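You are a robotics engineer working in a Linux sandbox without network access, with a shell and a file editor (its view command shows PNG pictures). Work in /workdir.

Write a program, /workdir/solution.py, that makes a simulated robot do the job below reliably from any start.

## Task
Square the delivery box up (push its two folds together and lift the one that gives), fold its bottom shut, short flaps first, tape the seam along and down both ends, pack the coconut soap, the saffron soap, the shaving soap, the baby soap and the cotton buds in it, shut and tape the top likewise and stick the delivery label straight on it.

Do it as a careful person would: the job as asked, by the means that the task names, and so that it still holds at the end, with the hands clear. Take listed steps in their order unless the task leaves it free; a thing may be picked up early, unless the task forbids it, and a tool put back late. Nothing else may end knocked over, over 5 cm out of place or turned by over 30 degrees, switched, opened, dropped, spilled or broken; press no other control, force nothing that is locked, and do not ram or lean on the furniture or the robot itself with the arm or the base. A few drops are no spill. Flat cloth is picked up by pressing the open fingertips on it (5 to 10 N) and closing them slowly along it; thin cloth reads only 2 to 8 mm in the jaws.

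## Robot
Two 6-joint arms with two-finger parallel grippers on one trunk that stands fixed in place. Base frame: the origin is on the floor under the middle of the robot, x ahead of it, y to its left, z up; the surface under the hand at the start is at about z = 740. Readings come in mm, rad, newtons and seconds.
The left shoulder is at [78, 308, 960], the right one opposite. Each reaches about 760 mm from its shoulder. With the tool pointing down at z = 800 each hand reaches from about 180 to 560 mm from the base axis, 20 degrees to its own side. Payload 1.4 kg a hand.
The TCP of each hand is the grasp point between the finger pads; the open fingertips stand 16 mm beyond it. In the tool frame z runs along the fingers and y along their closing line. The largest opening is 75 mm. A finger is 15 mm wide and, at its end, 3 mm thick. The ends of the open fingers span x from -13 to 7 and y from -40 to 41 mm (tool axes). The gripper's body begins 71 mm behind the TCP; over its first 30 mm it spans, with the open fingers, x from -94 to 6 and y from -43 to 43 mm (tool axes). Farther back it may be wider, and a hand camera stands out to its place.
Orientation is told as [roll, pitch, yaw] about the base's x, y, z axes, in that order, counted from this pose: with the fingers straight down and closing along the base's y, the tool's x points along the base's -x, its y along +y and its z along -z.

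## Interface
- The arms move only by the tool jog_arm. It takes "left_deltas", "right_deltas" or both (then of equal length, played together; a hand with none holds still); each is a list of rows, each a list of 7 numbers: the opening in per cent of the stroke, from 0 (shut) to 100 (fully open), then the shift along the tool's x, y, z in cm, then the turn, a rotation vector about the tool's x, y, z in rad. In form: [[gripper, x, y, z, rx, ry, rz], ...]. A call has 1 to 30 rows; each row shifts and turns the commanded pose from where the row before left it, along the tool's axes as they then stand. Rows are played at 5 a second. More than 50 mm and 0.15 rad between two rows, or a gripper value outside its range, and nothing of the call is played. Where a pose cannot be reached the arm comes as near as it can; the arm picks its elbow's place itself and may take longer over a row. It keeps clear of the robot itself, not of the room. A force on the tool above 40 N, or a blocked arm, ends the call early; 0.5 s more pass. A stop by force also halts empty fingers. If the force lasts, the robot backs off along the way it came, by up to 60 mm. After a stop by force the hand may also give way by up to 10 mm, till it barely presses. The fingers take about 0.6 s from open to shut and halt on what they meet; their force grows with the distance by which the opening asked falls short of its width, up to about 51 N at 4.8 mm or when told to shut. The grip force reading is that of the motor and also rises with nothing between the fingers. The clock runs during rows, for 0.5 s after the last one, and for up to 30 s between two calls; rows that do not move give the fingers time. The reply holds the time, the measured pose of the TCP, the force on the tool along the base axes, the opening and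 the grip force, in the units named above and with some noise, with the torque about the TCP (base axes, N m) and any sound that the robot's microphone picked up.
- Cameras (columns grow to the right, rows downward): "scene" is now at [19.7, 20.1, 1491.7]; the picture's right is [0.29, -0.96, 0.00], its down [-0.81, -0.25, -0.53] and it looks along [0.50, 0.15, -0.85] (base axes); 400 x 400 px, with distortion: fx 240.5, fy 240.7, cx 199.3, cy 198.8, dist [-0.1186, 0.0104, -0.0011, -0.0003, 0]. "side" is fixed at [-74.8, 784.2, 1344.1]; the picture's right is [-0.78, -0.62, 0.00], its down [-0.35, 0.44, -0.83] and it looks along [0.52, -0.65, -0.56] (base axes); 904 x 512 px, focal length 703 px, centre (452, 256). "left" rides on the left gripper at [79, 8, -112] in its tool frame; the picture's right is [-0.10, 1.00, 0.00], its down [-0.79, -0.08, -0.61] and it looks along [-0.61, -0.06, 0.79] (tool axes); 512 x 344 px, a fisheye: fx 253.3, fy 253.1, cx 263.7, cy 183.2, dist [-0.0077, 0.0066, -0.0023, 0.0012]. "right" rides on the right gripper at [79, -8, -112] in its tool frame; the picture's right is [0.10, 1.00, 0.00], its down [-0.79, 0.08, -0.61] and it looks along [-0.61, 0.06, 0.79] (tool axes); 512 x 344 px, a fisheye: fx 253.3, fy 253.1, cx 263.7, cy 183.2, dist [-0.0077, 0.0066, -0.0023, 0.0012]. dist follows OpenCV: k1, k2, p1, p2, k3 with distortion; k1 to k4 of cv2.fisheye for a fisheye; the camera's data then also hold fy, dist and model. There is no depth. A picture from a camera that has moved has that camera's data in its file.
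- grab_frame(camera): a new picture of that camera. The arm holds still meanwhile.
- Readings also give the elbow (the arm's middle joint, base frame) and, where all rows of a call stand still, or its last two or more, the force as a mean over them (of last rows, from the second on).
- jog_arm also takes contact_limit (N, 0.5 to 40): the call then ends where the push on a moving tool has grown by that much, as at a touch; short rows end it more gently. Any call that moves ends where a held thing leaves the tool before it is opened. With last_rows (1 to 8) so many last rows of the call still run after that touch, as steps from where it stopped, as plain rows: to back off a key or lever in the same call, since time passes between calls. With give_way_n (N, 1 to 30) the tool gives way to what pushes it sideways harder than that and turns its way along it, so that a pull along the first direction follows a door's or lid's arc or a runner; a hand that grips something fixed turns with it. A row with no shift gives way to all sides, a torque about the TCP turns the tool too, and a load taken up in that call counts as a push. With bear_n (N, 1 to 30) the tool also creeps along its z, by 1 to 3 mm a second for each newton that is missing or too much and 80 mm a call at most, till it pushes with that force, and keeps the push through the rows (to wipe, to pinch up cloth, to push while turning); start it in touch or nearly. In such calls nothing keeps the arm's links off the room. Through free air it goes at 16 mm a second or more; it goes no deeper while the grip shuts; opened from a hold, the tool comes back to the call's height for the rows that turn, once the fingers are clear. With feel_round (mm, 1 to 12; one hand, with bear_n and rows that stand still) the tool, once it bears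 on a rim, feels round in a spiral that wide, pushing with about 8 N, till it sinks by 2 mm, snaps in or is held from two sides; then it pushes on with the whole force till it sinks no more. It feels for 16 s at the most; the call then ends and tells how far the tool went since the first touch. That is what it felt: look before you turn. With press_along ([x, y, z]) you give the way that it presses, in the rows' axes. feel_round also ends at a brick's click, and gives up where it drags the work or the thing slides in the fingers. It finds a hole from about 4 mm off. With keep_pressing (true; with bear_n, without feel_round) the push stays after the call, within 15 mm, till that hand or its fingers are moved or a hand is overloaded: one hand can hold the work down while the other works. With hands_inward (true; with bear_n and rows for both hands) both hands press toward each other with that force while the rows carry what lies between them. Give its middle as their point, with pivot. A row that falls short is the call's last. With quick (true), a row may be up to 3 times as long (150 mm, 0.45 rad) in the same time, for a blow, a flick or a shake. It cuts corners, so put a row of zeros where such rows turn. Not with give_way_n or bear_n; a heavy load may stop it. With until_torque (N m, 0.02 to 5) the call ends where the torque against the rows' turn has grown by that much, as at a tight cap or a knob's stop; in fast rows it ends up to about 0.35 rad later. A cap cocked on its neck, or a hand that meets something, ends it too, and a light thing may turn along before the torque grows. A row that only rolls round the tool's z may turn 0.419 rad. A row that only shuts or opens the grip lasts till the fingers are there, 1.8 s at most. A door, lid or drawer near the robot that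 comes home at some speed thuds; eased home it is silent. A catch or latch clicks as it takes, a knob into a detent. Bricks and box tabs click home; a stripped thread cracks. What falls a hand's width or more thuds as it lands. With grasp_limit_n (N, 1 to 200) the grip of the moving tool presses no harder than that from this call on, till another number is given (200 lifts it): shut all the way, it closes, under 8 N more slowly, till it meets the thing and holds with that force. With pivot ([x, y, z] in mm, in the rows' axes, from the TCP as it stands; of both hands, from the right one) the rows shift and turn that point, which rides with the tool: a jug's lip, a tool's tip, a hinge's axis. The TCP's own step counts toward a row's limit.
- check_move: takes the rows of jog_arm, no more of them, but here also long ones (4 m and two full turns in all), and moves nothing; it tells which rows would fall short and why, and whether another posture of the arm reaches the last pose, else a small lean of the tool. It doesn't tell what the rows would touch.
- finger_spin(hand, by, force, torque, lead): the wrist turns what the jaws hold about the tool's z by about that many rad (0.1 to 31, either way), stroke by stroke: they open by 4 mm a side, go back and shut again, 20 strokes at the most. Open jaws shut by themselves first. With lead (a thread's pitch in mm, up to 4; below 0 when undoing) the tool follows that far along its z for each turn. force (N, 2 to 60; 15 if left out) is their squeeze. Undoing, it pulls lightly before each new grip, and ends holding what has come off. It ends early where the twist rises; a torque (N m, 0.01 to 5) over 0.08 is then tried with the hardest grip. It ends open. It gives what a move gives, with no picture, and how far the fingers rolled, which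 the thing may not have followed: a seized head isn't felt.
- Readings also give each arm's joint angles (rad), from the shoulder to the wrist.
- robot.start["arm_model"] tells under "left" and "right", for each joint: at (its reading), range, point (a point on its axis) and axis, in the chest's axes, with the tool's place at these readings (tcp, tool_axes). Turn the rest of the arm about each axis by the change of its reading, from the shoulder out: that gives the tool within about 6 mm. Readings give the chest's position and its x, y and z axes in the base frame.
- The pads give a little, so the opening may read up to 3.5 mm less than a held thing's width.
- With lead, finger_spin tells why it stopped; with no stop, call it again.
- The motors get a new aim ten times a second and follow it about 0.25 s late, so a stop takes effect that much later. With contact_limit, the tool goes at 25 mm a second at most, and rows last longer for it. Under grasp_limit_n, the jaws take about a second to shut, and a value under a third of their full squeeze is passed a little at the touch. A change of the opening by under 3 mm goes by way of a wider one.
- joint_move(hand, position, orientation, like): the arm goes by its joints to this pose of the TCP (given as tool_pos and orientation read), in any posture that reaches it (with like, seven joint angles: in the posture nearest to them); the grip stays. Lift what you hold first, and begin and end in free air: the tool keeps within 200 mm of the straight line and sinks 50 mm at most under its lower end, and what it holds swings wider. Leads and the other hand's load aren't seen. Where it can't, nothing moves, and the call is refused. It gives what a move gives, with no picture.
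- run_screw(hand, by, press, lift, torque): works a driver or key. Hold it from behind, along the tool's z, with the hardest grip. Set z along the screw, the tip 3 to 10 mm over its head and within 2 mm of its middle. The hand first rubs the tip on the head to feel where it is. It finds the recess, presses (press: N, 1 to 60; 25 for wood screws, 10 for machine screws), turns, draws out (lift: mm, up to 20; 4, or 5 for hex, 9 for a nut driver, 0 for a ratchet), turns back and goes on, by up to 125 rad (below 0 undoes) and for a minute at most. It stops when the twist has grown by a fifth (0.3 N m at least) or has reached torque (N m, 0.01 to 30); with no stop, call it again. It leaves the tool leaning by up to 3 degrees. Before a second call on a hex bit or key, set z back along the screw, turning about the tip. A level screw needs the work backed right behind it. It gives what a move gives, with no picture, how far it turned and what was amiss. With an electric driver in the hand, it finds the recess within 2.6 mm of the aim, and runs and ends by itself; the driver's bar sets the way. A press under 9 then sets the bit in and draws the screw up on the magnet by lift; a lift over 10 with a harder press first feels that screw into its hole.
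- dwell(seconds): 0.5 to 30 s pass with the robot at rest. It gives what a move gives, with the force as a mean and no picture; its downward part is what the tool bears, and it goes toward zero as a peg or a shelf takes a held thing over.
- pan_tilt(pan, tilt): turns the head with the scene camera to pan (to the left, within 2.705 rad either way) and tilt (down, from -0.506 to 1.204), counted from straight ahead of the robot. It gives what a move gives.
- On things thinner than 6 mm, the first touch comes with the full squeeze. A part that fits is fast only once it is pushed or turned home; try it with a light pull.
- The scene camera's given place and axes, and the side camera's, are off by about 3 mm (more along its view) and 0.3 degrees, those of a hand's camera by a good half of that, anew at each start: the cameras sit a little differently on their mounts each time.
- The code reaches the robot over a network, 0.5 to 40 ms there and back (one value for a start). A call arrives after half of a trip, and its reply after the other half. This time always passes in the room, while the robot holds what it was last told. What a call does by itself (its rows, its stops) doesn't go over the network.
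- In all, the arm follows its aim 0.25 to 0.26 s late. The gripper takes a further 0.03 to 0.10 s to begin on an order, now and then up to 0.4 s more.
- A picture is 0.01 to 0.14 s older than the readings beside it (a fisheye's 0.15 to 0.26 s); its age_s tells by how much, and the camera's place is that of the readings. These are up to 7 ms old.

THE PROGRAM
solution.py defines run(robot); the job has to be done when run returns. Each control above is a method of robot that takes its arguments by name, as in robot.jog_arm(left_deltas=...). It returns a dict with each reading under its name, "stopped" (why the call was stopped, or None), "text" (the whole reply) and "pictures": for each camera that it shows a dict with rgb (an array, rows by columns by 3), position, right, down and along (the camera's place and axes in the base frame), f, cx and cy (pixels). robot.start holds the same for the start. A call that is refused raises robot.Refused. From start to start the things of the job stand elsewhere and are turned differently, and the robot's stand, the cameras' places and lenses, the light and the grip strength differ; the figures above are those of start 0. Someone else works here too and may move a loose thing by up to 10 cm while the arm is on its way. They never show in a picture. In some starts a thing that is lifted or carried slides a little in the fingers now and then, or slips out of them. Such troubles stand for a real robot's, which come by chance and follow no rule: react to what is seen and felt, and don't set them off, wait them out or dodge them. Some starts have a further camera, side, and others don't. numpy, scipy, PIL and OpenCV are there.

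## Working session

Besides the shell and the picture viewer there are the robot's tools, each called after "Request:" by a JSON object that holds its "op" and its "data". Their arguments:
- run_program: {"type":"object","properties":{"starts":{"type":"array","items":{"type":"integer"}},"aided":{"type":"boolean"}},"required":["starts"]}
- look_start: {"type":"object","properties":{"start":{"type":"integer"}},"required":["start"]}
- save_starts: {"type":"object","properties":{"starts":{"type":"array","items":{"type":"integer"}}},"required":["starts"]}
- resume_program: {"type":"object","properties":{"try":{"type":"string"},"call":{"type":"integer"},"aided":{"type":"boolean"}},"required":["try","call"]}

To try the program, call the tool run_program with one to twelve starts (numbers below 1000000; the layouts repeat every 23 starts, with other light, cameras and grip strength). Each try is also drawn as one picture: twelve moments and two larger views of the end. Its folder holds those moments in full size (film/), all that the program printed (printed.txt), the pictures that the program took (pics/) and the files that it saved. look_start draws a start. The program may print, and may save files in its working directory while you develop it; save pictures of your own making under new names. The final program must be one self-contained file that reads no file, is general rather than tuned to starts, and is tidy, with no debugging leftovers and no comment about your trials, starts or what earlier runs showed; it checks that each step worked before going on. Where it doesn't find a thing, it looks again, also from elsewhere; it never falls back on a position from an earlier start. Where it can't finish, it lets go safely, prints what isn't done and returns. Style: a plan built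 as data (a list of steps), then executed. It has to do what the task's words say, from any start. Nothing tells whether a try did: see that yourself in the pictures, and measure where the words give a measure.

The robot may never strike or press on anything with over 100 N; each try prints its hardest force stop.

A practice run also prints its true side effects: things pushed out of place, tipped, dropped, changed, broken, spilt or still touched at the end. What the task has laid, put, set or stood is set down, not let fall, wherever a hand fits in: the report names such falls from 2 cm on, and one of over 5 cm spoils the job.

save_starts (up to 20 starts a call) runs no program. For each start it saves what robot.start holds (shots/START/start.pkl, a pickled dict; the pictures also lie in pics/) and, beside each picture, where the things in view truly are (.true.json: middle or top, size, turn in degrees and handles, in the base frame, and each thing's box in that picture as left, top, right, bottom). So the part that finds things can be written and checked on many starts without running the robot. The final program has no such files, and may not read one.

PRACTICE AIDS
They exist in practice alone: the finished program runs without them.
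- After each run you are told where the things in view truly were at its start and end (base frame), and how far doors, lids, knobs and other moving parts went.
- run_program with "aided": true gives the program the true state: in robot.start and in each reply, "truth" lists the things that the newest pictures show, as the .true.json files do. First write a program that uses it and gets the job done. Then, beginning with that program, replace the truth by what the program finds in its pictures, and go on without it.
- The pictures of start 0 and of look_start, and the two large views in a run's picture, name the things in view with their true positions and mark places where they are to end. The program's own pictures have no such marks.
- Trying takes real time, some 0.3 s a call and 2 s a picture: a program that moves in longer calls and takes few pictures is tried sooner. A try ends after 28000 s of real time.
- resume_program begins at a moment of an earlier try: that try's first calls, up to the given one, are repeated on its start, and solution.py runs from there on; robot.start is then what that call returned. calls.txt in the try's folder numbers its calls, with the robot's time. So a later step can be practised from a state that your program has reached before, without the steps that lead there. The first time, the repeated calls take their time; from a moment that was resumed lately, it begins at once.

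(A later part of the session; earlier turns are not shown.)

Request:
{"op": "run_program", "data": {"starts": [98,121,105,114,113,92,93,97,102,110,111,108], "aided": false}}

```text
start 98: the program ran to its end; ended at 506 s after 274 calls; force stops 0; side effects: none; picture: runs/113_start98/film.png
truly, at the start (base frame, mm): coconut soap middle [461.0, 246.0, 766.0], turned 20.0 degrees; delivery box inside top [420.0, 87.0, 813.0], turned -86.0 degrees; saffron soap middle [621.0, 308.0, 766.0], turned 115.0 degrees; shaving soap middle [473.0, 330.0, 760.0], turned 120.0 degrees; baby soap middle [661.0, 202.0, 764.0], turned -60.0 degrees; cotton buds middle [734.0, 313.0, 762.0], turned 89.0 degrees; delivery label middle [538.0, -210.0, 815.0], turned -96.0 degrees; delivery box back bottom flap middle [388.0, -55.0, 751.0], turned to 0.0 degrees (shut 90.0, open 0.0); delivery box right bottom flap middle [394.0, -85.0, 744.0], turned to -0.0 degrees (shut 90.0, open 0.0); delivery box front bottom flap middle [379.0, 84.0, 742.0], turned to 0.0 degrees (shut 90.0, open 0.0); delivery box left bottom flap middle [381.0, 115.0, 748.0], turned to 0.0 degrees (shut 90.0, open 0.0); delivery box back wall middle [474.0, -50.0, 751.0], turned to 178.0 degrees (shut 90.0, open 0.0); delivery box right wall middle [476.0, -80.0, 744.0], turned to 2.0 degrees (shut 90.0, open 0.0); delivery box left wall middle [463.0, 120.0, 748.0], turned to 2.0 degrees (shut 90.0, open 0.0); delivery box back top flap middle [560.0, -44.0, 751.0], turned to 0.0 degrees (shut 90.0, open 0.0); delivery box front top flap middle [551.0, 95.0, 742.0], turned to 0.0 degrees (shut 90.0, open 0.0)
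truly, at the end (base frame, mm): delivery box middle [465.0, 90.0, 742.0], turned -86.0 degrees; coconut soap middle [429.0, 491.0, 766.0], turned 98.0 degrees; delivery box inside top [420.0, 87.0, 813.0], turned -86.0 degrees; saffron soap middle [621.0, 308.0, 766.0], turned 115.0 degrees; shaving soap middle [421.0, 385.0, 760.0], turned -127.0 degrees; baby soap middle [661.0, 202.0, 764.0], turned -60.0 degrees; cotton buds middle [734.0, 313.0, 762.0], turned 89.0 degrees; delivery label middle [526.0, -236.0, 815.0], turned -94.0 degrees; red tape gun middle [806.0, -174.0, 769.0], turned -79.0 degrees; delivery box right top flap middle [558.0, -74.0, 744.0], turned to -0.0 degrees (shut 90.0, open 0.0); label feeder middle [564.0, -239.0, 777.0], turned -94.0 degrees; delivery box back top flap middle [560.0, -44.0, 751.0], turned to 0.0 degrees (shut 90.0, open 0.0); delivery box right wall middle [476.0, -80.0, 744.0], turned to 2.0 degrees (shut 90.0, open 0.0); delivery box back wall middle [474.0, -50.0, 751.0], turned to 178.0 degrees (shut 90.0, open 0.0); delivery box front top flap middle [551.0, 95.0, 742.0], turned to 0.0 degrees (shut 90.0, open 0.0); delivery box left top flap middle [545.0, 125.0, 748.0], turned to 0.0 degrees (shut 90.0, open 0.0)
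truly, parts that move: delivery box back bottom flap turns from 90 (shut) to 0 (open) degrees: 0 at the start, 0 to 0 on the way, 0 at the end; delivery box right bottom flap turns from 90 (shut) to 0 (open) degrees: -0 at the start, -0 to -0 on the way, -0 at the end; delivery box front bottom flap turns from 90 (shut) to 0 (open) degrees: 0 at the start, 0 to 0 on the way, 0 at the end; delivery box left bottom flap turns from 90 (shut) to 0 (open) degrees: 0 at the start, 0 to 0 on the way, 0 at the end; delivery box back wall turns from 90 (shut) to 0 (open) degrees: 178 at the start, 178 to 178 on the way, 178 at the end; delivery box right wall turns from 90 (shut) to 0 (open) degrees: 2 at the start, 2 to 2 on the way, 2 at the end; delivery box left wall turns from 90 (shut) to 0 (open) degrees: 2 at the start, 2 to 2 on the way, 2 at the end; delivery box back top flap turns from 90 (shut) to 0 (open) degrees: 0 at the start, 0 to 0 on the way, 0 at the end
FAILED step 2 call 274:

start 121: the program ran to its end; ended at 667 s after 365 calls; force stops 0; side effects: none; picture: runs/113_start121/film.png
truly, at the start (base frame, mm): delivery box middle [465.0, 90.0, 742.0], turned -86.0 degrees; coconut soap middle [461.0, 246.0, 766.0], turned 20.0 degrees; delivery box inside top [420.0, 87.0, 813.0], turned -86.0 degrees; saffron soap middle [621.0, 308.0, 766.0], turned 115.0 degrees; shaving soap middle [473.0, 329.0, 760.0], turned 120.0 degrees; baby soap middle [661.0, 202.0, 764.0], turned -60.0 degrees; cotton buds middle [734.0, 313.0, 762.0], turned 89.0 degrees; delivery label middle [538.0, -210.0, 815.0], turned -96.0 degrees; delivery box left bottom flap middle [381.0, 114.0, 748.0], turned to 0.0 degrees (shut 90.0, open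 0.0); delivery box left wall middle [463.0, 120.0, 748.0], turned to 2.0 degrees (shut 90.0, open 0.0); delivery box front bottom flap middle [379.0, 84.0, 742.0], turned to 0.0 degrees (shut 90.0, open 0.0); delivery box left top flap middle [545.0, 125.0, 748.0], turned to 0.0 degrees (shut 90.0, open 0.0); display hook middle [502.0, 442.0, 751.0], turned -87.0 degrees; delivery box front top flap middle [551.0, 95.0, 742.0], turned to 0.0 degrees (shut 90.0, open 0.0); pink face cloth middle [531.0, -521.0, 760.0], its own corners [[465.0, -453.0, 748.0], [456.0, -580.0, 744.0], [608.0, -597.0, 745.0], [609.0, -419.0, 743.0]], 33% lying open; display hook middle [502.0, 503.0, 751.0], turned -92.0 degrees
truly, at the end (base frame, mm): delivery box middle [465.0, 90.0, 742.0], turned -86.0 degrees; coconut soap middle [421.0, 465.0, 766.0], turned 90.0 degrees; delivery box inside top [420.0, 87.0, 813.0], turned -86.0 degrees; saffron soap middle [621.0, 308.0, 766.0], turned 115.0 degrees; shaving soap middle [410.0, 362.0, 760.0], turned -94.0 degrees; baby soap middle [661.0, 202.0, 764.0], turned -60.0 degrees; cotton buds middle [734.0, 313.0, 762.0], turned 89.0 degrees; delivery label middle [526.0, -236.0, 815.0], turned -88.0 degrees; red tape gun middle [806.0, -174.0, 769.0], turned -79.0 degrees; delivery box right top flap middle [558.0, -75.0, 744.0], turned to -0.0 degrees (shut 90.0, open 0.0); label feeder middle [564.0, -235.0, 777.0], turned -88.0 degrees; delivery box back top flap middle [560.0, -44.0, 751.0], turned to 0.0 degrees (shut 90.0, open 0.0); delivery box right wall middle [476.0, -80.0, 744.0], turned to 2.0 degrees (shut 90.0, open 0.0); delivery box back wall middle [474.0, -50.0, 751.0], turned to 178.0 degrees (shut 90.0,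 open 0.0); delivery box front top flap middle [551.0, 95.0, 742.0], turned to 0.0 degrees (shut 90.0, open 0.0); delivery box left top flap middle [545.0, 125.0, 748.0], turned to 0.0 degrees (shut 90.0, open 0.0)
truly, parts that move: delivery box left bottom flap turns from 90 (shut) to 0 (open) degrees: 0 at the start, 0 to 0 on the way, 0 at the end; delivery box left wall turns from 90 (shut) to 0 (open) degrees: 2 at the start, 2 to 2 on the way, 2 at the end; delivery box front bottom flap turns from 90 (shut) to 0 (open) degrees: 0 at the start, 0 to 0 on the way, 0 at the end; delivery box left top flap turns from 90 (shut) to 0 (open) degrees: 0 at the start, 0 to 0 on the way, 0 at the end; delivery box front top flap turns from 90 (shut) to 0 (open) degrees: 0 at the start, 0 to 0 on the way, 0 at the end; delivery box back wall turns from 90 (shut) to 0 (open) degrees: 178 at the start, 178 to 178 on the way, 178 at the end; delivery box back bottom flap turns from 90 (shut) to 0 (open) degrees: 0 at the start, 0 to 0 on the way, 0 at the end; delivery box back top flap turns from 90 (shut) to 0 (open) degrees: 0 at the start, 0 to 0 on the way, 0 at the end
FAILED step 2 call 365:

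start 105: the program ran to its end; ended at 1883 s after 1089 calls; force stops 0; side effects: none; picture: runs/113_start105/film.png
truly, at the start (base frame, mm): delivery box middle [468.0, 129.0, 742.0], turned -84.0 degrees; coconut soap middle [473.0, 356.0, 766.0], turned 163.0 degrees; delivery box inside top [424.0, 124.0, 813.0], turned -84.0 degrees; saffron soap middle [639.0, 263.0, 766.0], turned -99.0 degrees; shaving soap middle [709.0, 292.0, 760.0], turned -136.0 degrees; baby soap middle [624.0, 160.0, 764.0], turned 101.0 degrees; cotton buds middle [710.0, 371.0, 762.0], turned 177.0 degrees; delivery label middle [503.0, -238.0, 815.0], turned -115.0 degrees; delivery box back bottom flap middle [396.0, -19.0, 751.0], turned to 0.0 degrees (shut 90.0, open 0.0); delivery box left bottom flap middle [383.0, 150.0, 748.0], turned to 0.0 degrees (shut 90.0, open 0.0); delivery box right bottom flap middle [403.0, -49.0, 744.0], turned to -0.0 degrees (shut 90.0, open 0.0); delivery box left wall middle [465.0, 159.0, 748.0], turned to 2.0 degrees (shut 90.0, open 0.0); display hook middle [502.0, 442.0, 751.0], turned -87.0 degrees; delivery box front bottom flap middle [382.0, 120.0, 742.0], turned to 0.0 degrees (shut 90.0, open 0.0); delivery box back wall middle [482.0, -11.0, 751.0], turned to 178.0 degrees (shut 90.0, open 0.0); display hook middle [502.0, 503.0, 751.0], turned -92.0 degrees
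truly, at the end (base frame, mm): delivery box middle [456.0, 13.0, 792.0], turned 175.0 degrees; coconut soap middle [516.0, 131.0, 773.0], turned -8.0 degrees; delivery box inside top [463.0, 84.0, 748.0], turned 175.0 degrees; saffron soap middle [507.0, 35.0, 773.0], turned -3.0 degrees; shaving soap middle [418.0, 56.0, 767.0], turned 174.0 degrees; baby soap middle [514.0, 82.0, 771.0], turned 175.0 degrees; cotton buds middle [416.0, 114.0, 769.0], turned 176.0 degrees; delivery label middle [459.0, 48.0, 845.0], turned -96.0 degrees; pink face cloth middle [531.0, -521.0, 760.0], its own corners [[465.0, -453.0, 748.0], [456.0, -580.0, 744.0], [608.0, -597.0, 745.0], [609.0, -419.0, 743.0]], 33% lying open; display hook middle [502.0, 503.0, 751.0], turned -92.0 degrees; display hook middle [502.0, 442.0, 751.0], turned -87.0 degrees; display hook middle [502.0, 559.0, 751.0], turned -88.0 degrees; cross bar middle [440.0, 760.0, 752.0], turned -89.0 degrees
truly, parts that move: delivery box back bottom flap turns from 90 (shut) to 0 (open) degrees: 0 at the start, 0 to 90.3 on the way, 90 at the end; delivery box left bottom flap turns from 90 (shut) to 0 (open) degrees: 0 at the start, 0 to 142.4 on the way, 89.7 at the end; delivery box right bottom flap turns from 90 (shut) to 0 (open) degrees: -0 at the start, -0 to 139.9 on the way, 89.7 at the end; delivery box left wall turns from 90 (shut) to 0 (open) degrees: 2 at the start, 2 to 135 on the way, 89.3 at the end; delivery box front bottom flap turns from 90 (shut) to 0 (open) degrees: 0 at the start, 0 to 90.3 on the way, 90 at the end; delivery box back wall turns from 90 (shut) to 0 (open) degrees: 178 at the start, 45 to 178 on the way, 90.6 at the end; delivery box left top flap turns from 90 (shut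) to 0 (open) degrees: 0 at the start, 0 to 120.7 on the way, 89.9 at the end; delivery box front top flap turns from 90 (shut) to 0 (open) degrees: 0 at the start, -1.5 to 90.3 on the way, 90.2 at the end
done 1089 1883

start 114: the program ran to its end; ended at 1747 s after 1040 calls; force stops 0; side effects: none; picture: runs/113_start114/film.png
truly, at the start (base frame, mm): coconut soap middle [384.0, 378.0, 766.0], turned 27.0 degrees; delivery box inside top [460.0, 97.0, 813.0], turned -90.0 degrees; saffron soap middle [499.0, 268.0, 766.0], turned 88.0 degrees; shaving soap middle [411.0, 297.0, 760.0], turned -120.0 degrees; baby soap middle [669.0, 244.0, 764.0], turned -116.0 degrees; cotton buds middle [674.0, 99.0, 762.0], turned 150.0 degrees; delivery label middle [383.0, -209.0, 815.0], turned -89.0 degrees; delivery box back bottom flap middle [419.0, -43.0, 751.0], turned to 0.0 degrees (shut 90.0, open 0.0); delivery box front bottom flap middle [418.0, 97.0, 742.0], turned to 0.0 degrees (shut 90.0, open 0.0); label feeder middle [421.0, -208.0, 777.0], turned -89.0 degrees; delivery box left bottom flap middle [422.0, 127.0, 748.0], turned to 0.0 degrees (shut 90.0, open 0.0); delivery box back wall middle [505.0, -43.0, 751.0], turned to 178.0 degrees (shut 90.0, open 0.0); delivery box right wall middle [505.0, -73.0, 744.0], turned to 2.0 degrees (shut 90.0, open 0.0); display hook middle [452.0, 442.0, 751.0], turned -87.0 degrees; delivery box left wall middle [504.0, 127.0, 748.0], turned to 2.0 degrees (shut 90.0, open 0.0); display hook middle [452.0, 504.0, 751.0], turned -92.0 degrees
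truly, at the end (base frame, mm): delivery box middle [433.0, 47.0, 792.0], turned 179.0 degrees; coconut soap middle [381.0, 68.0, 773.0], turned -2.0 degrees; delivery box inside top [434.0, 119.0, 748.0], turned 179.0 degrees; saffron soap middle [383.0, 169.0, 773.0], turned -179.0 degrees; shaving soap middle [479.0, 141.0, 767.0], turned 179.0 degrees; baby soap middle [381.0, 114.0, 771.0], turned -1.0 degrees; cotton buds middle [483.0, 90.0, 769.0], turned -1.0 degrees; delivery label middle [432.0, 84.0, 845.0], turned -90.0 degrees; pink face cloth middle [481.0, -521.0, 760.0], its own corners [[416.0, -453.0, 748.0], [407.0, -580.0, 744.0], [559.0, -597.0, 745.0], [559.0, -419.0, 743.0]], 33% lying open; display hook middle [452.0, 504.0, 751.0], turned -92.0 degrees; display hook middle [452.0, 559.0, 751.0], turned -88.0 degrees; display hook middle [452.0, 442.0, 751.0], turned -87.0 degrees; cross bar middle [390.0, 760.0, 752.0], turned -89.0 degrees; header sign middle [448.0, 760.0, 778.0], turned -91.0 degrees; thumb nut middle [565.0, 505.0, 747.0], turned -90.0 degrees; label feeder middle [421.0, -208.0, 777.0], turned -89.0 degrees
truly, parts that move: delivery box back bottom flap turns from 90 (shut) to 0 (open) degrees: 0 at the start, -1.6 to 90.3 on the way, 90 at the end; delivery box front bottom flap turns from 90 (shut) to 0 (open) degrees: 0 at the start, 0 to 90.3 on the way, 90 at the end; delivery box left bottom flap turns from 90 (shut) to 0 (open) degrees: 0 at the start, 0 to 144.5 on the way, 89.7 at the end; delivery box back wall turns from 90 (shut) to 0 (open) degrees: 178 at the start, 45 to 178 on the way, 90.8 at the end; delivery box right wall turns from 90 (shut) to 0 (open) degrees: 2 at the start, 2 to 135 on the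 way, 89.2 at the end; delivery box left wall turns from 90 (shut) to 0 (open) degrees: 2 at the start, 2 to 135 on the way, 89.2 at the end; delivery box left top flap turns from 90 (shut) to 0 (open) degrees: 0 at the start, 0 to 118.1 on the way, 89.9 at the end; delivery box front top flap turns from 90 (shut) to 0 (open) degrees: 0 at the start, -1.6 to 90.3 on the way, 90.2 at the end
done 1040 1747

start 113: the program ran to its end; ended at 1712 s after 977 calls; force stops 0; side effects: none; picture: runs/113_start113/film.png
truly, at the start (base frame, mm): delivery box middle [420.0, 161.0, 742.0], turned -112.0 degrees; coconut soap middle [290.0, 397.0, 766.0], turned -101.0 degrees; delivery box inside top [379.0, 177.0, 813.0], turned -112.0 degrees; saffron soap middle [409.0, 412.0, 766.0], turned -76.0 degrees; shaving soap middle [479.0, 397.0, 760.0], turned -64.0 degrees; baby soap middle [584.0, 90.0, 764.0], turned -70.0 degrees; cotton buds middle [571.0, 302.0, 762.0], turned -162.0 degrees; delivery label middle [335.0, -185.0, 815.0], turned -99.0 degrees; delivery box back bottom flap middle [287.0, 64.0, 751.0], turned to 0.0 degrees (shut 90.0, open 0.0); delivery box back wall middle [367.0, 31.0, 751.0], turned to 178.0 degrees (shut 90.0, open 0.0); delivery box back top flap middle [447.0, -1.0, 751.0], turned to 0.0 degrees (shut 90.0, open 0.0); label feeder middle [373.0, -191.0, 777.0], turned -99.0 degrees; delivery box left bottom flap middle [355.0, 220.0, 748.0], turned to 0.0 degrees (shut 90.0, open 0.0); delivery box front bottom flap middle [340.0, 193.0, 742.0], turned to 0.0 degrees (shut 90.0, open 0.0); display hook middle [352.0, 492.0, 751.0], turned -87.0 degrees; delivery box left wall middle [431.0,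 189.0, 748.0], turned to 2.0 degrees (shut 90.0, open 0.0)
truly, at the end (base frame, mm): delivery box middle [402.0, 44.0, 792.0], turned 178.0 degrees; coconut soap middle [351.0, 66.0, 773.0], turned 176.0 degrees; delivery box inside top [405.0, 115.0, 748.0], turned 178.0 degrees; saffron soap middle [356.0, 167.0, 773.0], turned -1.0 degrees; shaving soap middle [449.0, 140.0, 767.0], turned 179.0 degrees; baby soap middle [351.0, 116.0, 771.0], turned 177.0 degrees; cotton buds middle [453.0, 87.0, 769.0], turned -2.0 degrees; delivery label middle [404.0, 79.0, 845.0], turned -92.0 degrees; display hook middle [352.0, 492.0, 751.0], turned -87.0 degrees; display hook middle [352.0, 553.0, 751.0], turned -92.0 degrees; pink face cloth middle [381.0, -471.0, 760.0], its own corners [[315.0, -403.0, 748.0], [306.0, -530.0, 744.0], [458.0, -547.0, 745.0], [459.0, -369.0, 743.0]], 33% lying open; display hook middle [352.0, 609.0, 751.0], turned -88.0 degrees; red price ticket middle [465.0, 485.0, 755.0], turned -87.0 degrees; thumb nut middle [465.0, 555.0, 747.0], turned -90.0 degrees; thumb nut middle [465.0, 610.0, 747.0], turned -90.0 degrees; square upright middle [555.0, 525.0, 828.0], turned -90.0 degrees
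truly, parts that move: delivery box back bottom flap turns from 90 (shut) to 0 (open) degrees: 0 at the start, -1.5 to 90.3 on the way, 90 at the end; delivery box back wall turns from 90 (shut) to 0 (open) degrees: 178 at the start, 45 to 178 on the way, 90.9 at the end; delivery box back top flap turns from 90 (shut) to 0 (open) degrees: 0 at the start, 0 to 90.3 on the way, 89.9 at the end; delivery box left bottom flap turns from 90 (shut) to 0 (open) degrees: 0 at the start, 0 to 144.6 on the way, 89.7 at the end; delivery box front bottom flap turns from 90 (shut) to 0 (open) degrees: 0 at the start, 0 to 90.3 on the way, 90 at the end; delivery box left wall turns from 90 (shut) to 0 (open) degrees: 2 at the start, 2 to 135 on the way, 89.1 at the end; delivery box front top flap turns from 90 (shut) to 0 (open) degrees: 0 at the start, -1.6 to 90.3 on the way, 90.3 at the end; delivery box right wall turns from 90 (shut) to 0 (open) degrees: 2 at the start, 2 to 92.2 on the way, 89.1 at the end
done 977 1712

start 92: the program ran to its end; ended at 378 s after 203 calls; force stops 0; side effects: none; picture: runs/113_start92/film.png
truly, at the start (base frame, mm): delivery box middle [358.0, 175.0, 742.0], turned -89.0 degrees; coconut soap middle [277.0, 392.0, 766.0], turned -56.0 degrees; delivery box inside top [313.0, 174.0, 813.0], turned -89.0 degrees; saffron soap middle [357.0, 453.0, 766.0], turned -81.0 degrees; shaving soap middle [365.0, 361.0, 760.0], turned 25.0 degrees; baby soap middle [513.0, 462.0, 764.0], turned 101.0 degrees; cotton buds middle [598.0, 399.0, 762.0], turned 103.0 degrees; delivery label middle [360.0, -126.0, 815.0], turned -88.0 degrees; delivery box back bottom flap middle [273.0, 34.0, 751.0], turned to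 0.0 degrees (shut 90.0, open 0.0); delivery box back wall middle [359.0, 35.0, 751.0], turned to 178.0 degrees (shut 90.0, open 0.0); delivery box front bottom flap middle [271.0, 174.0, 742.0], turned to 0.0 degrees (shut 90.0, open 0.0); delivery box left bottom flap middle [275.0, 204.0, 748.0], turned to 0.0 degrees (shut 90.0, open 0.0); delivery box back top flap middle [446.0, 36.0, 751.0], turned to 0.0 degrees (shut 90.0, open 0.0); label feeder middle [398.0, -125.0, 777.0], turned -88.0 degrees; delivery box left wall middle [357.0, 205.0, 748.0], turned to 2.0 degrees (shut 90.0, open 0.0); display hook middle [352.0, 542.0, 751.0], turned -87.0 degrees
truly, at the end (base frame, mm): delivery box middle [368.0, 135.0, 822.0], turned -92.0 degrees; coconut soap middle [444.0, 456.0, 766.0], turned 103.0 degrees; delivery box inside top [321.0, 80.0, 865.0], turned -92.0 degrees; saffron soap middle [331.0, 485.0, 766.0], turned 51.0 degrees; shaving soap middle [499.0, 358.0, 760.0], turned -59.0 degrees; baby soap middle [513.0, 462.0, 764.0], turned 101.0 degrees; cotton buds middle [598.0, 399.0, 762.0], turned 103.0 degrees; delivery label middle [360.0, -126.0, 815.0], turned -88.0 degrees; delivery box left wall middle [367.0, 128.0, 928.0], turned to 72.2 degrees (shut 90.0, open 0.0); delivery box left bottom flap middle [285.0, 131.0, 928.0], turned to 0.0 degrees (shut 90.0, open 0.0); delivery box left top flap middle [450.0, 125.0, 928.0], turned to 0.0 degrees (shut 90.0, open 0.0); delivery box back wall middle [362.0, 0.0, 870.0], turned to 107.8 degrees (shut 90.0, open 0.0); delivery box front bottom flap middle [281.0, 139.0, 822.0], turned to 0.0 degrees (shut 90.0, open 0.0); delivery box back bottom flap middle [276.0, 4.0, 870.0], turned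 to 0.0 degrees (shut 90.0, open 0.0); delivery box back top flap middle [448.0, -3.0, 870.0], turned to 0.0 degrees (shut 90.0, open 0.0); delivery box front top flap middle [454.0, 132.0, 822.0], turned to 0.2 degrees (shut 90.0, open 0.0)
truly, parts that move: delivery box back bottom flap turns from 90 (shut) to 0 (open) degrees: 0 at the start, 0 to 0 on the way, 0 at the end; delivery box back wall turns from 90 (shut) to 0 (open) degrees: 178 at the start, 45 to 178 on the way, 107.8 at the end; delivery box front bottom flap turns from 90 (shut) to 0 (open) degrees: 0 at the start, 0 to 0 on the way, 0 at the end; delivery box left bottom flap turns from 90 (shut) to 0 (open) degrees: 0 at the start, 0 to 0 on the way, 0 at the end; delivery box back top flap turns from 90 (shut) to 0 (open) degrees: 0 at the start, 0 to 0 on the way, 0 at the end; delivery box left wall turns from 90 (shut) to 0 (open) degrees: 2 at the start, 2 to 135 on the way, 72.2 at the end; delivery box left top flap turns from 90 (shut) to 0 (open) degrees: 0 at the start, 0 to 0 on the way, 0 at the end; delivery box front top flap turns from 90 (shut) to 0 (open) degrees: 0 at the start, 0 to 0.2 on the way, 0.2 at the end
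FAILED step 3 call 203:

start 93: the program ran to its end; ended at 1676 s after 943 calls; force stops 0; side effects: none; picture: runs/113_start93/film.png
truly, at the start (base frame, mm): delivery box middle [442.0, 148.0, 742.0], turned -103.0 degrees; coconut soap middle [384.0, 319.0, 766.0], turned 113.0 degrees; delivery box inside top [399.0, 158.0, 813.0], turned -103.0 degrees; saffron soap middle [418.0, 403.0, 766.0], turned -161.0 degrees; shaving soap middle [573.0, 329.0, 760.0], turned 111.0 degrees; baby soap middle [315.0, 277.0, 764.0], turned 85.0 degrees; cotton buds middle [610.0, 434.0, 762.0], turned -81.0 degrees; delivery label middle [422.0, -207.0, 815.0], turned -84.0 degrees; delivery box back bottom flap middle [327.0, 31.0, 751.0], turned to 0.0 degrees (shut 90.0, open 0.0); delivery box back wall middle [411.0, 11.0, 751.0], turned to 178.0 degrees (shut 90.0, open 0.0); delivery box left bottom flap middle [369.0, 196.0, 748.0], turned to 0.0 degrees (shut 90.0, open 0.0); delivery box front bottom flap middle [358.0, 167.0, 742.0], turned to 0.0 degrees (shut 90.0, open 0.0); display hook middle [402.0, 492.0, 751.0], turned -87.0 degrees; delivery box back top flap middle [495.0, -8.0, 751.0], turned to 0.0 degrees (shut 90.0, open 0.0); display hook middle [402.0, 553.0, 751.0], turned -92.0 degrees; delivery box left wall middle [449.0, 177.0, 748.0], turned to 2.0 degrees (shut 90.0, open 0.0)
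truly, at the end (base frame, mm): delivery box middle [420.0, 52.0, 792.0], turned 179.0 degrees; coconut soap middle [368.0, 74.0, 773.0], turned -3.0 degrees; delivery box inside top [421.0, 124.0, 748.0], turned 179.0 degrees; saffron soap middle [374.0, 172.0, 773.0], turned -179.0 degrees; shaving soap middle [463.0, 149.0, 767.0], turned 179.0 degrees; baby soap middle [368.0, 122.0, 771.0], turned 177.0 degrees; cotton buds middle [470.0, 99.0, 769.0], turned 178.0 degrees; delivery label middle [422.0, 89.0, 846.0], turned -90.0 degrees; pink face cloth middle [431.0, -471.0, 760.0], its own corners [[365.0, -403.0, 748.0], [356.0, -530.0, 744.0], [508.0, -547.0, 745.0], [509.0, -369.0, 743.0]], 33% lying open; display hook middle [402.0, 553.0, 751.0], turned -92.0 degrees; display hook middle [402.0, 492.0, 751.0], turned -87.0 degrees; display hook middle [402.0, 609.0, 751.0], turned -88.0 degrees; red price ticket middle [515.0, 485.0, 755.0], turned -87.0 degrees; thumb nut middle [515.0, 555.0, 747.0], turned -90.0 degrees; thumb nut middle [515.0, 610.0, 747.0], turned -90.0 degrees; cross bar middle [340.0, 810.0, 752.0], turned -89.0 degrees
truly, parts that move: delivery box back bottom flap turns from 90 (shut) to 0 (open) degrees: 0 at the start, -1.5 to 90.3 on the way, 90 at the end; delivery box back wall turns from 90 (shut) to 0 (open) degrees: 178 at the start, 45 to 178 on the way, 90.3 at the end; delivery box left bottom flap turns from 90 (shut) to 0 (open) degrees: 0 at the start, 0 to 143.7 on the way, 89.7 at the end; delivery box front bottom flap turns from 90 (shut) to 0 (open) degrees: 0 at the start, 0 to 90.3 on the way, 90 at the end; delivery box back top flap turns from 90 (shut) to 0 (open) degrees: 0 at the start, -0.4 to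 90.3 on the way, 89.9 at the end; delivery box left wall turns from 90 (shut) to 0 (open) degrees: 2 at the start, 2 to 135 on the way, 89.7 at the end; delivery box left top flap turns from 90 (shut) to 0 (open) degrees: 0 at the start, 0 to 120.2 on the way, 89.9 at the end; delivery box front top flap turns from 90 (shut) to 0 (open) degrees: 0 at the start, -2.4 to 90.3 on the way, 90.2 at the end
done 943 1676

start 97: the program ran to its end; ended at 1582 s after 918 calls; force stops 1, the hardest at 40 N; side effects: none; picture: runs/113_start97/film.png
truly, at the start (base frame, mm): delivery box middle [307.0, 164.0, 742.0], turned -93.0 degrees; coconut soap middle [260.0, 342.0, 766.0], turned 88.0 degrees; delivery box inside top [262.0, 166.0, 813.0], turned -93.0 degrees; saffron soap middle [519.0, 413.0, 766.0], turned -18.0 degrees; shaving soap middle [389.0, 353.0, 760.0], turned 97.0 degrees; baby soap middle [497.0, 189.0, 764.0], turned 84.0 degrees; cotton buds middle [505.0, 324.0, 762.0], turned 47.0 degrees; delivery label middle [219.0, -145.0, 815.0], turned -89.0 degrees; delivery box back wall middle [300.0, 24.0, 751.0], turned to 178.0 degrees (shut 90.0, open 0.0); delivery box back bottom flap middle [214.0, 28.0, 751.0], turned to 0.0 degrees (shut 90.0, open 0.0); delivery box back top flap middle [387.0, 21.0, 751.0], turned to 0.0 degrees (shut 90.0, open 0.0); label feeder middle [257.0, -144.0, 777.0], turned -89.0 degrees; delivery box front bottom flap middle [220.0, 168.0, 742.0], turned to 0.0 degrees (shut 90.0, open 0.0); delivery box left wall middle [308.0, 194.0, 748.0], turned to 2.0 degrees (shut 90.0, open 0.0); delivery box left bottom flap middle [226.0, 198.0, 748.0], turned to 0.0 degrees (shut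 90.0, open 0.0); display hook middle [302.0, 492.0, 751.0], turned -87.0 degrees
truly, at the end (base frame, mm): delivery box middle [427.0, 203.0, 792.0], turned -1.0 degrees; coconut soap middle [478.0, 180.0, 773.0], turned -3.0 degrees; saffron soap middle [477.0, 78.0, 773.0], turned -178.0 degrees; shaving soap middle [384.0, 105.0, 767.0], turned 180.0 degrees; baby soap middle [478.0, 133.0, 771.0], turned -1.0 degrees; cotton buds middle [376.0, 158.0, 769.0], turned -1.0 degrees; delivery label middle [218.0, -148.0, 815.0], turned -87.0 degrees; label feeder middle [256.0, -147.0, 777.0], turned -87.0 degrees; delivery box left wall middle [325.0, 133.0, 792.0], turned to 89.2 degrees (shut 90.0, open 0.0); delivery box left top flap middle [360.0, 133.0, 839.0], turned to 89.8 degrees (shut 90.0, open 0.0); delivery box back wall middle [426.0, 59.0, 792.0], turned to 90.8 degrees (shut 90.0, open 0.0); delivery box back top flap middle [426.0, 95.0, 843.0], turned to 90.1 degrees (shut 90.0, open 0.0); delivery box left bottom flap middle [360.0, 133.0, 745.0], turned to 89.7 degrees (shut 90.0, open 0.0); pink face cloth middle [331.0, -471.0, 760.0], its own corners [[266.0, -403.0, 748.0], [257.0, -530.0, 744.0], [409.0, -547.0, 745.0], [409.0, -369.0, 743.0]], 33% lying open; delivery box back bottom flap middle [426.0, 95.0, 742.0], turned to 90.0 degrees (shut 90.0, open 0.0); delivery box front top flap middle [426.0, 167.0, 843.0], turned to 90.2 degrees (shut 90.0, open 0.0)
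truly, parts that move: delivery box back wall turns from 90 (shut) to 0 (open) degrees: 178 at the start, 45 to 178 on the way, 90.8 at the end; delivery box back bottom flap turns from 90 (shut) to 0 (open) degrees: 0 at the start, -1.6 to 90.3 on the way, 90 at the end; delivery box back top flap turns from 90 (shut) to 0 (open) degrees: 0 at the start, -1.3 to 90.3 on the way, 90.1 at the end; delivery box front bottom flap turns from 90 (shut) to 0 (open) degrees: 0 at the start, 0 to 90.3 on the way, 90 at the end; delivery box left wall turns from 90 (shut) to 0 (open) degrees: 2 at the start, 2 to 135 on the way, 89.2 at the end; delivery box left bottom flap turns from 90 (shut) to 0 (open) degrees: 0 at the start, 0 to 142.3 on the way, 89.7 at the end; delivery box front top flap turns from 90 (shut) to 0 (open) degrees: 0 at the start, -1.5 to 90.3 on the way, 90.2 at the end; delivery box left top flap turns from 90 (shut) to 0 (open) degrees: 0 at the start, 0 to 126.8 on the way, 89.8 at the end
FAILED step 27 call 918:

start 102: the program ran to its end; ended at 1702 s after 1048 calls; force stops 0; side effects: order gun is still touched; picture: runs/113_start102/film.png
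truly, at the start (base frame, mm): delivery box middle [402.0, 87.0, 742.0], turned -91.0 degrees; coconut soap middle [417.0, 260.0, 766.0], turned 170.0 degrees; delivery box inside top [357.0, 88.0, 813.0], turned -91.0 degrees; saffron soap middle [532.0, 393.0, 766.0], turned 111.0 degrees; shaving soap middle [291.0, 264.0, 760.0], turned 147.0 degrees; baby soap middle [511.0, 242.0, 764.0], turned -62.0 degrees; cotton buds middle [576.0, 264.0, 762.0], turned -91.0 degrees; delivery label middle [309.0, -257.0, 815.0], turned -101.0 degrees; label feeder middle [346.0, -264.0, 777.0], turned -101.0 degrees; pink face cloth middle [381.0, -521.0, 760.0], its own corners [[316.0, -453.0, 748.0], [307.0, -580.0, 744.0], [459.0, -597.0, 745.0], [459.0, -419.0, 743.0]], 33% lying open; delivery box left bottom flap middle [320.0, 119.0, 748.0], turned to 0.0 degrees (shut 90.0, open 0.0); display hook middle [352.0, 442.0, 751.0], turned -87.0 degrees; delivery box front bottom flap middle [316.0, 89.0, 742.0], turned to 0.0 degrees (shut 90.0, open 0.0); delivery box left wall middle [403.0, 117.0, 748.0], turned to 2.0 degrees (shut 90.0, open 0.0); display hook middle [352.0, 504.0, 751.0], turned -92.0 degrees; red price ticket middle [465.0, 435.0, 755.0], turned -87.0 degrees
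truly, at the end (base frame, mm): delivery box middle [412.0, -87.0, 793.0], turned 106.0 degrees; coconut soap middle [429.0, -25.0, 773.0], turned 104.0 degrees; delivery box inside top [481.0, -66.0, 748.0], turned 106.0 degrees; saffron soap middle [518.0, 2.0, 773.0], turned 107.0 degrees; shaving soap middle [527.0, -101.0, 767.0], turned -69.0 degrees; baby soap middle [466.0, -12.0, 771.0], turned -75.0 degrees; cotton buds middle [477.0, -124.0, 769.0], turned 109.0 degrees; delivery label middle [309.0, -257.0, 815.0], turned -101.0 degrees; delivery box right wall middle [452.0, 32.0, 793.0], turned to 89.5 degrees (shut 90.0, open 0.0); delivery box right top flap middle [463.0, -2.0, 841.0], turned to 86.8 degrees (shut 90.0, open 0.0); red tape gun middle [574.0, -175.0, 948.0], turned -2.0 degrees; delivery box right bottom flap middle [462.0, -2.0, 746.0], turned to 89.7 degrees (shut 90.0, open 0.0); delivery box back top flap middle [525.0, -52.0, 867.0], turned to 47.4 degrees (shut 90.0, open 0.0); delivery box front top flap middle [439.0, -79.0, 866.0], turned to 51.6 degrees (shut 90.0, open 0.0); delivery box back wall middle [550.0, -45.0, 792.0], turned to 90.5 degrees (shut 90.0, open 0.0); delivery box left top flap middle [500.0, -129.0, 841.0], turned to 87.2 degrees (shut 90.0, open 0.0)
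truly, parts that move: delivery box left bottom flap turns from 90 (shut) to 0 (open) degrees: 0 at the start, 0 to 144.2 on the way, 89.7 at the end; delivery box front bottom flap turns from 90 (shut) to 0 (open) degrees: 0 at the start, -2.4 to 90.3 on the way, 90 at the end; delivery box left wall turns from 90 (shut) to 0 (open) degrees: 2 at the start, 2 to 135 on the way, 89.5 at the end; delivery box back bottom flap turns from 90 (shut) to 0 (open) degrees: 0 at the start, 0 to 90.4 on the way, 89.8 at the end; delivery box left top flap turns from 90 (shut) to 0 (open) degrees: 0 at the start, 0 to 121.6 on the way, 87.2 at the end; delivery box front top flap turns from 90 (shut) to 0 (open) degrees: 0 at the start, -1.4 to 90.3 on the way, 51.6 at the end; delivery box back wall turns from 90 (shut) to 0 (open) degrees: 178 at the start, 45 to 178 on the way, 90.5 at the end; delivery box right bottom flap turns from 90 (shut) to 0 (open) degrees: -0 at the start, -0 to 139.8 on the way, 89.7 at the end
FAILED step 21 call 1048

start 110: the program ran to its end; ended at 1713 s after 997 calls; force stops 0; side effects: none; picture: runs/113_start110/film.png
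truly, at the start (base frame, mm): delivery box middle [488.0, 178.0, 742.0], turned -80.0 degrees; coconut soap middle [406.0, 412.0, 766.0], turned 115.0 degrees; delivery box inside top [444.0, 170.0, 814.0], turned -80.0 degrees; saffron soap middle [305.0, 161.0, 766.0], turned -100.0 degrees; shaving soap middle [481.0, 344.0, 760.0], turned -115.0 degrees; baby soap middle [358.0, 320.0, 764.0], turned -85.0 degrees; cotton buds middle [569.0, 410.0, 762.0], turned -6.0 degrees; delivery label middle [400.0, -200.0, 815.0], turned -95.0 degrees; delivery box back bottom flap middle [427.0, 25.0, 750.0], turned to 0.0 degrees (shut 90.0, open 0.0); delivery box front bottom flap middle [403.0, 163.0, 742.0], turned to 0.0 degrees (shut 90.0, open 0.0); display hook middle [402.0, 609.0, 751.0], turned -88.0 degrees; display hook middle [402.0, 553.0, 751.0], turned -92.0 degrees; delivery box left bottom flap middle [401.0, 193.0, 749.0], turned to 0.0 degrees (shut 90.0, open 0.0); cross bar middle [340.0, 810.0, 752.0], turned -89.0 degrees; delivery box back wall middle [512.0, 40.0, 750.0], turned to 178.0 degrees (shut 90.0, open 0.0); label feeder middle [438.0, -203.0, 777.0], turned -95.0 degrees
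truly, at the end (base frame, mm): delivery box middle [415.0, 49.0, 792.0], turned 179.0 degrees; coconut soap middle [364.0, 71.0, 773.0], turned 175.0 degrees; delivery box inside top [416.0, 121.0, 748.0], turned 179.0 degrees; saffron soap middle [368.0, 172.0, 773.0], turned -1.0 degrees; shaving soap middle [461.0, 148.0, 767.0], turned 178.0 degrees; baby soap middle [363.0, 120.0, 771.0], turned -2.0 degrees; cotton buds middle [465.0, 92.0, 769.0], turned 177.0 degrees; delivery label middle [417.0, 84.0, 845.0], turned -91.0 degrees; pink face cloth middle [431.0, -471.0, 760.0], its own corners [[365.0, -403.0, 748.0], [356.0, -530.0, 744.0], [508.0, -547.0, 745.0], [509.0, -369.0, 743.0]], 33% lying open; display hook middle [402.0, 492.0, 751.0], turned -87.0 degrees; display hook middle [402.0, 553.0, 751.0], turned -92.0 degrees; display hook middle [402.0, 609.0, 751.0], turned -88.0 degrees; red price ticket middle [515.0, 485.0, 755.0], turned -87.0 degrees; thumb nut middle [515.0, 555.0, 747.0], turned -90.0 degrees; thumb nut middle [515.0, 610.0, 747.0], turned -90.0 degrees; cross bar middle [340.0, 810.0, 752.0], turned -89.0 degrees
truly, parts that move: delivery box back bottom flap turns from 90 (shut) to 0 (open) degrees: 0 at the start, -1.7 to 90.3 on the way, 90 at the end; delivery box front bottom flap turns from 90 (shut) to 0 (open) degrees: 0 at the start, 0 to 90.3 on the way, 90 at the end; delivery box left bottom flap turns from 90 (shut) to 0 (open) degrees: 0 at the start, 0 to 144.8 on the way, 89.7 at the end; delivery box back wall turns from 90 (shut) to 0 (open) degrees: 178 at the start, 45 to 178 on the way, 90.8 at the end; delivery box left wall turns from 90 (shut) to 0 (open) degrees: 2 at the start, 2 to 135 on the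 way, 89.2 at the end; delivery box back top flap turns from 90 (shut) to 0 (open) degrees: 0 at the start, -0.3 to 90.3 on the way, 90.1 at the end; delivery box left top flap turns from 90 (shut) to 0 (open) degrees: 0 at the start, 0 to 125.1 on the way, 90 at the end; delivery box front top flap turns from 90 (shut) to 0 (open) degrees: 0 at the start, -1.8 to 90.3 on the way, 90.3 at the end
done 997 1712

start 111: the program ran to its end; ended at 897 s after 453 calls; force stops 0; side effects: none; picture: runs/113_start111/film.png
truly, at the start (base frame, mm): delivery box middle [513.0, 172.0, 742.0], turned -73.0 degrees; coconut soap middle [429.0, 468.0, 766.0], turned -85.0 degrees; delivery box inside top [470.0, 159.0, 814.0], turned -73.0 degrees; saffron soap middle [454.0, 370.0, 766.0], turned 79.0 degrees; shaving soap middle [607.0, 447.0, 760.0], turned 49.0 degrees; baby soap middle [507.0, 457.0, 764.0], turned -159.0 degrees; cotton buds middle [686.0, 249.0, 762.0], turned -96.0 degrees; delivery label middle [426.0, -172.0, 815.0], turned -102.0 degrees; delivery box back bottom flap middle [471.0, 13.0, 750.0], turned to 0.0 degrees (shut 90.0, open 0.0); delivery box front bottom flap middle [430.0, 147.0, 742.0], turned to 0.0 degrees (shut 90.0, open 0.0); label feeder middle [464.0, -180.0, 777.0], turned -102.0 degrees; delivery box left bottom flap middle [425.0, 177.0, 748.0], turned to 0.0 degrees (shut 90.0, open 0.0); delivery box back wall middle [553.0, 38.0, 750.0], turned to 178.0 degrees (shut 90.0, open 0.0); delivery box left wall middle [504.0, 200.0, 748.0], turned to 2.0 degrees (shut 90.0, open 0.0); display hook middle [452.0, 542.0, 751.0], turned -87.0 degrees; display hook middle [452.0, 604.0, 751.0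], turned -92.0 degrees
truly, at the end (base frame, mm): delivery box middle [446.0, 64.0, 843.0], turned 89.0 degrees; coconut soap middle [429.0, 468.0, 766.0], turned -85.0 degrees; delivery box inside top [493.0, 135.0, 845.0], turned 89.0 degrees; saffron soap middle [455.0, 371.0, 766.0], turned 78.0 degrees; shaving soap middle [607.0, 447.0, 760.0], turned 49.0 degrees; baby soap middle [507.0, 457.0, 764.0], turned -159.0 degrees; cotton buds middle [686.0, 249.0, 762.0], turned -96.0 degrees; delivery label middle [427.0, -172.0, 815.0], turned -102.0 degrees; display hook middle [452.0, 542.0, 751.0], turned -87.0 degrees; pink face cloth middle [481.0, -421.0, 760.0], its own corners [[415.0, -353.0, 748.0], [407.0, -480.0, 744.0], [559.0, -497.0, 745.0], [559.0, -319.0, 743.0]], 33% lying open; delivery box back top flap middle [363.0, 209.0, 844.0], turned to 1.5 degrees (shut 90.0, open 0.0); display hook middle [452.0, 604.0, 751.0], turned -92.0 degrees; display hook middle [452.0, 659.0, 751.0], turned -88.0 degrees; delivery box left top flap middle [366.0, 135.0, 945.0], turned to 0.3 degrees (shut 90.0, open 0.0); delivery box back wall middle [450.0, 208.0, 844.0], turned to 91.3 degrees (shut 90.0, open 0.0); red price ticket middle [565.0, 535.0, 755.0], turned -87.0 degrees
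truly, parts that move: delivery box back bottom flap turns from 90 (shut) to 0 (open) degrees: 0 at the start, 0 to 90.3 on the way, 90.2 at the end; delivery box front bottom flap turns from 90 (shut) to 0 (open) degrees: 0 at the start, -1.5 to 90.3 on the way, 90.2 at the end; delivery box left bottom flap turns from 90 (shut) to 0 (open) degrees: 0 at the start, 0 to 144.1 on the way, 89.9 at the end; delivery box back wall turns from 90 (shut) to 0 (open) degrees: 178 at the start, 45 to 178 on the way, 91.3 at the end; delivery box left wall turns from 90 (shut) to 0 (open) degrees: 2 at the start, 2 to 135 on the way, 88.7 at the end; delivery box front top flap turns from 90 (shut) to 0 (open) degrees: 0 at the start, 0 to 1.7 on the way, 0.3 at the end; delivery box left top flap turns from 90 (shut) to 0 (open) degrees: 0 at the start, 0 to 0.3 on the way, 0.3 at the end; delivery box back top flap turns from 90 (shut) to 0 (open) degrees: 0.1 at the start, 0.1 to 2.3 on the way, 1.5 at the end
FAILED step 12 call 453:

start 108: the program ran to its end; ended at 1739 s after 1032 calls; force stops 0; side effects: none; picture: runs/113_start108/film.png
truly, at the start (base frame, mm): delivery box middle [512.0, 87.0, 742.0], turned -63.0 degrees; coconut soap middle [437.0, 301.0, 766.0], turned -92.0 degrees; delivery box inside top [473.0, 67.0, 814.0], turned -63.0 degrees; saffron soap middle [511.0, 260.0, 766.0], turned 119.0 degrees; shaving soap middle [507.0, 381.0, 760.0], turned 157.0 degrees; baby soap middle [615.0, 310.0, 764.0], turned -88.0 degrees; cotton buds middle [688.0, 216.0, 762.0], turned -103.0 degrees; delivery label middle [470.0, -252.0, 815.0], turned -80.0 degrees; delivery box front bottom flap middle [435.0, 48.0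, 742.0], turned to 0.0 degrees (shut 90.0, open 0.0); delivery box left bottom flap middle [425.0, 76.0, 748.0], turned to 0.0 degrees (shut 90.0, open 0.0); display hook middle [502.0, 442.0, 751.0], turned -87.0 degrees; delivery box back bottom flap middle [498.0, -77.0, 750.0], turned to 0.0 degrees (shut 90.0, open 0.0); delivery box left wall middle [499.0, 114.0, 748.0], turned to 2.0 degrees (shut 90.0, open 0.0); display hook middle [502.0, 503.0, 751.0], turned -92.0 degrees; delivery box left top flap middle [572.0, 151.0, 748.0], turned to 0.0 degrees (shut 90.0, open 0.0); label feeder middle [508.0, -245.0, 777.0], turned -80.0 degrees
truly, at the end (base frame, mm): delivery box middle [454.0, -4.0, 792.0], turned 174.0 degrees; coconut soap middle [404.0, 25.0, 773.0], turned -8.0 degrees; delivery box inside top [461.0, 67.0, 748.0], turned 174.0 degrees; saffron soap middle [415.0, 121.0, 773.0], turned 175.0 degrees; shaving soap middle [506.0, 85.0, 767.0], turned -6.0 degrees; baby soap middle [409.0, 72.0, 771.0], turned 174.0 degrees; cotton buds middle [508.0, 32.0, 769.0], turned -6.0 degrees; delivery label middle [459.0, 31.0, 845.0], turned -97.0 degrees; pink face cloth middle [531.0, -521.0, 760.0], its own corners [[465.0, -453.0, 748.0], [456.0, -580.0, 744.0], [608.0, -597.0, 745.0], [609.0, -419.0, 743.0]], 33% lying open; display hook middle [502.0, 503.0, 751.0], turned -92.0 degrees; display hook middle [502.0, 559.0, 751.0], turned -88.0 degrees; display hook middle [502.0, 442.0, 751.0], turned -87.0 degrees; cross bar middle [440.0, 760.0, 752.0], turned -89.0 degrees; header sign middle [498.0, 760.0, 778.0], turned -91.0 degrees
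truly, parts that move: delivery box front bottom flap turns from 90 (shut) to 0 (open) degrees: 0 at the start, 0 to 90.3 on the way, 90 at the end; delivery box left bottom flap turns from 90 (shut) to 0 (open) degrees: 0 at the start, 0 to 144 on the way, 89.7 at the end; delivery box back bottom flap turns from 90 (shut) to 0 (open) degrees: 0 at the start, -1.5 to 90.3 on the way, 90 at the end; delivery box left wall turns from 90 (shut) to 0 (open) degrees: 2 at the start, 2 to 135 on the way, 89.2 at the end; delivery box left top flap turns from 90 (shut) to 0 (open) degrees: 0 at the start, 0 to 123.1 on the way, 89.9 at the end; delivery box front top flap turns from 90 (shut) to 0 (open) degrees: 0 at the start, -1.5 to 90.3 on the way, 90.2 at the end; delivery box back wall turns from 90 (shut) to 0 (open) degrees: 178 at the start, 45 to 178 on the way, 90.8 at the end; delivery box back top flap turns from 90 (shut) to 0 (open) degrees: 0 at the start, -0.8 to 90.3 on the way, 89.9 at the end
done 1032 1739
```

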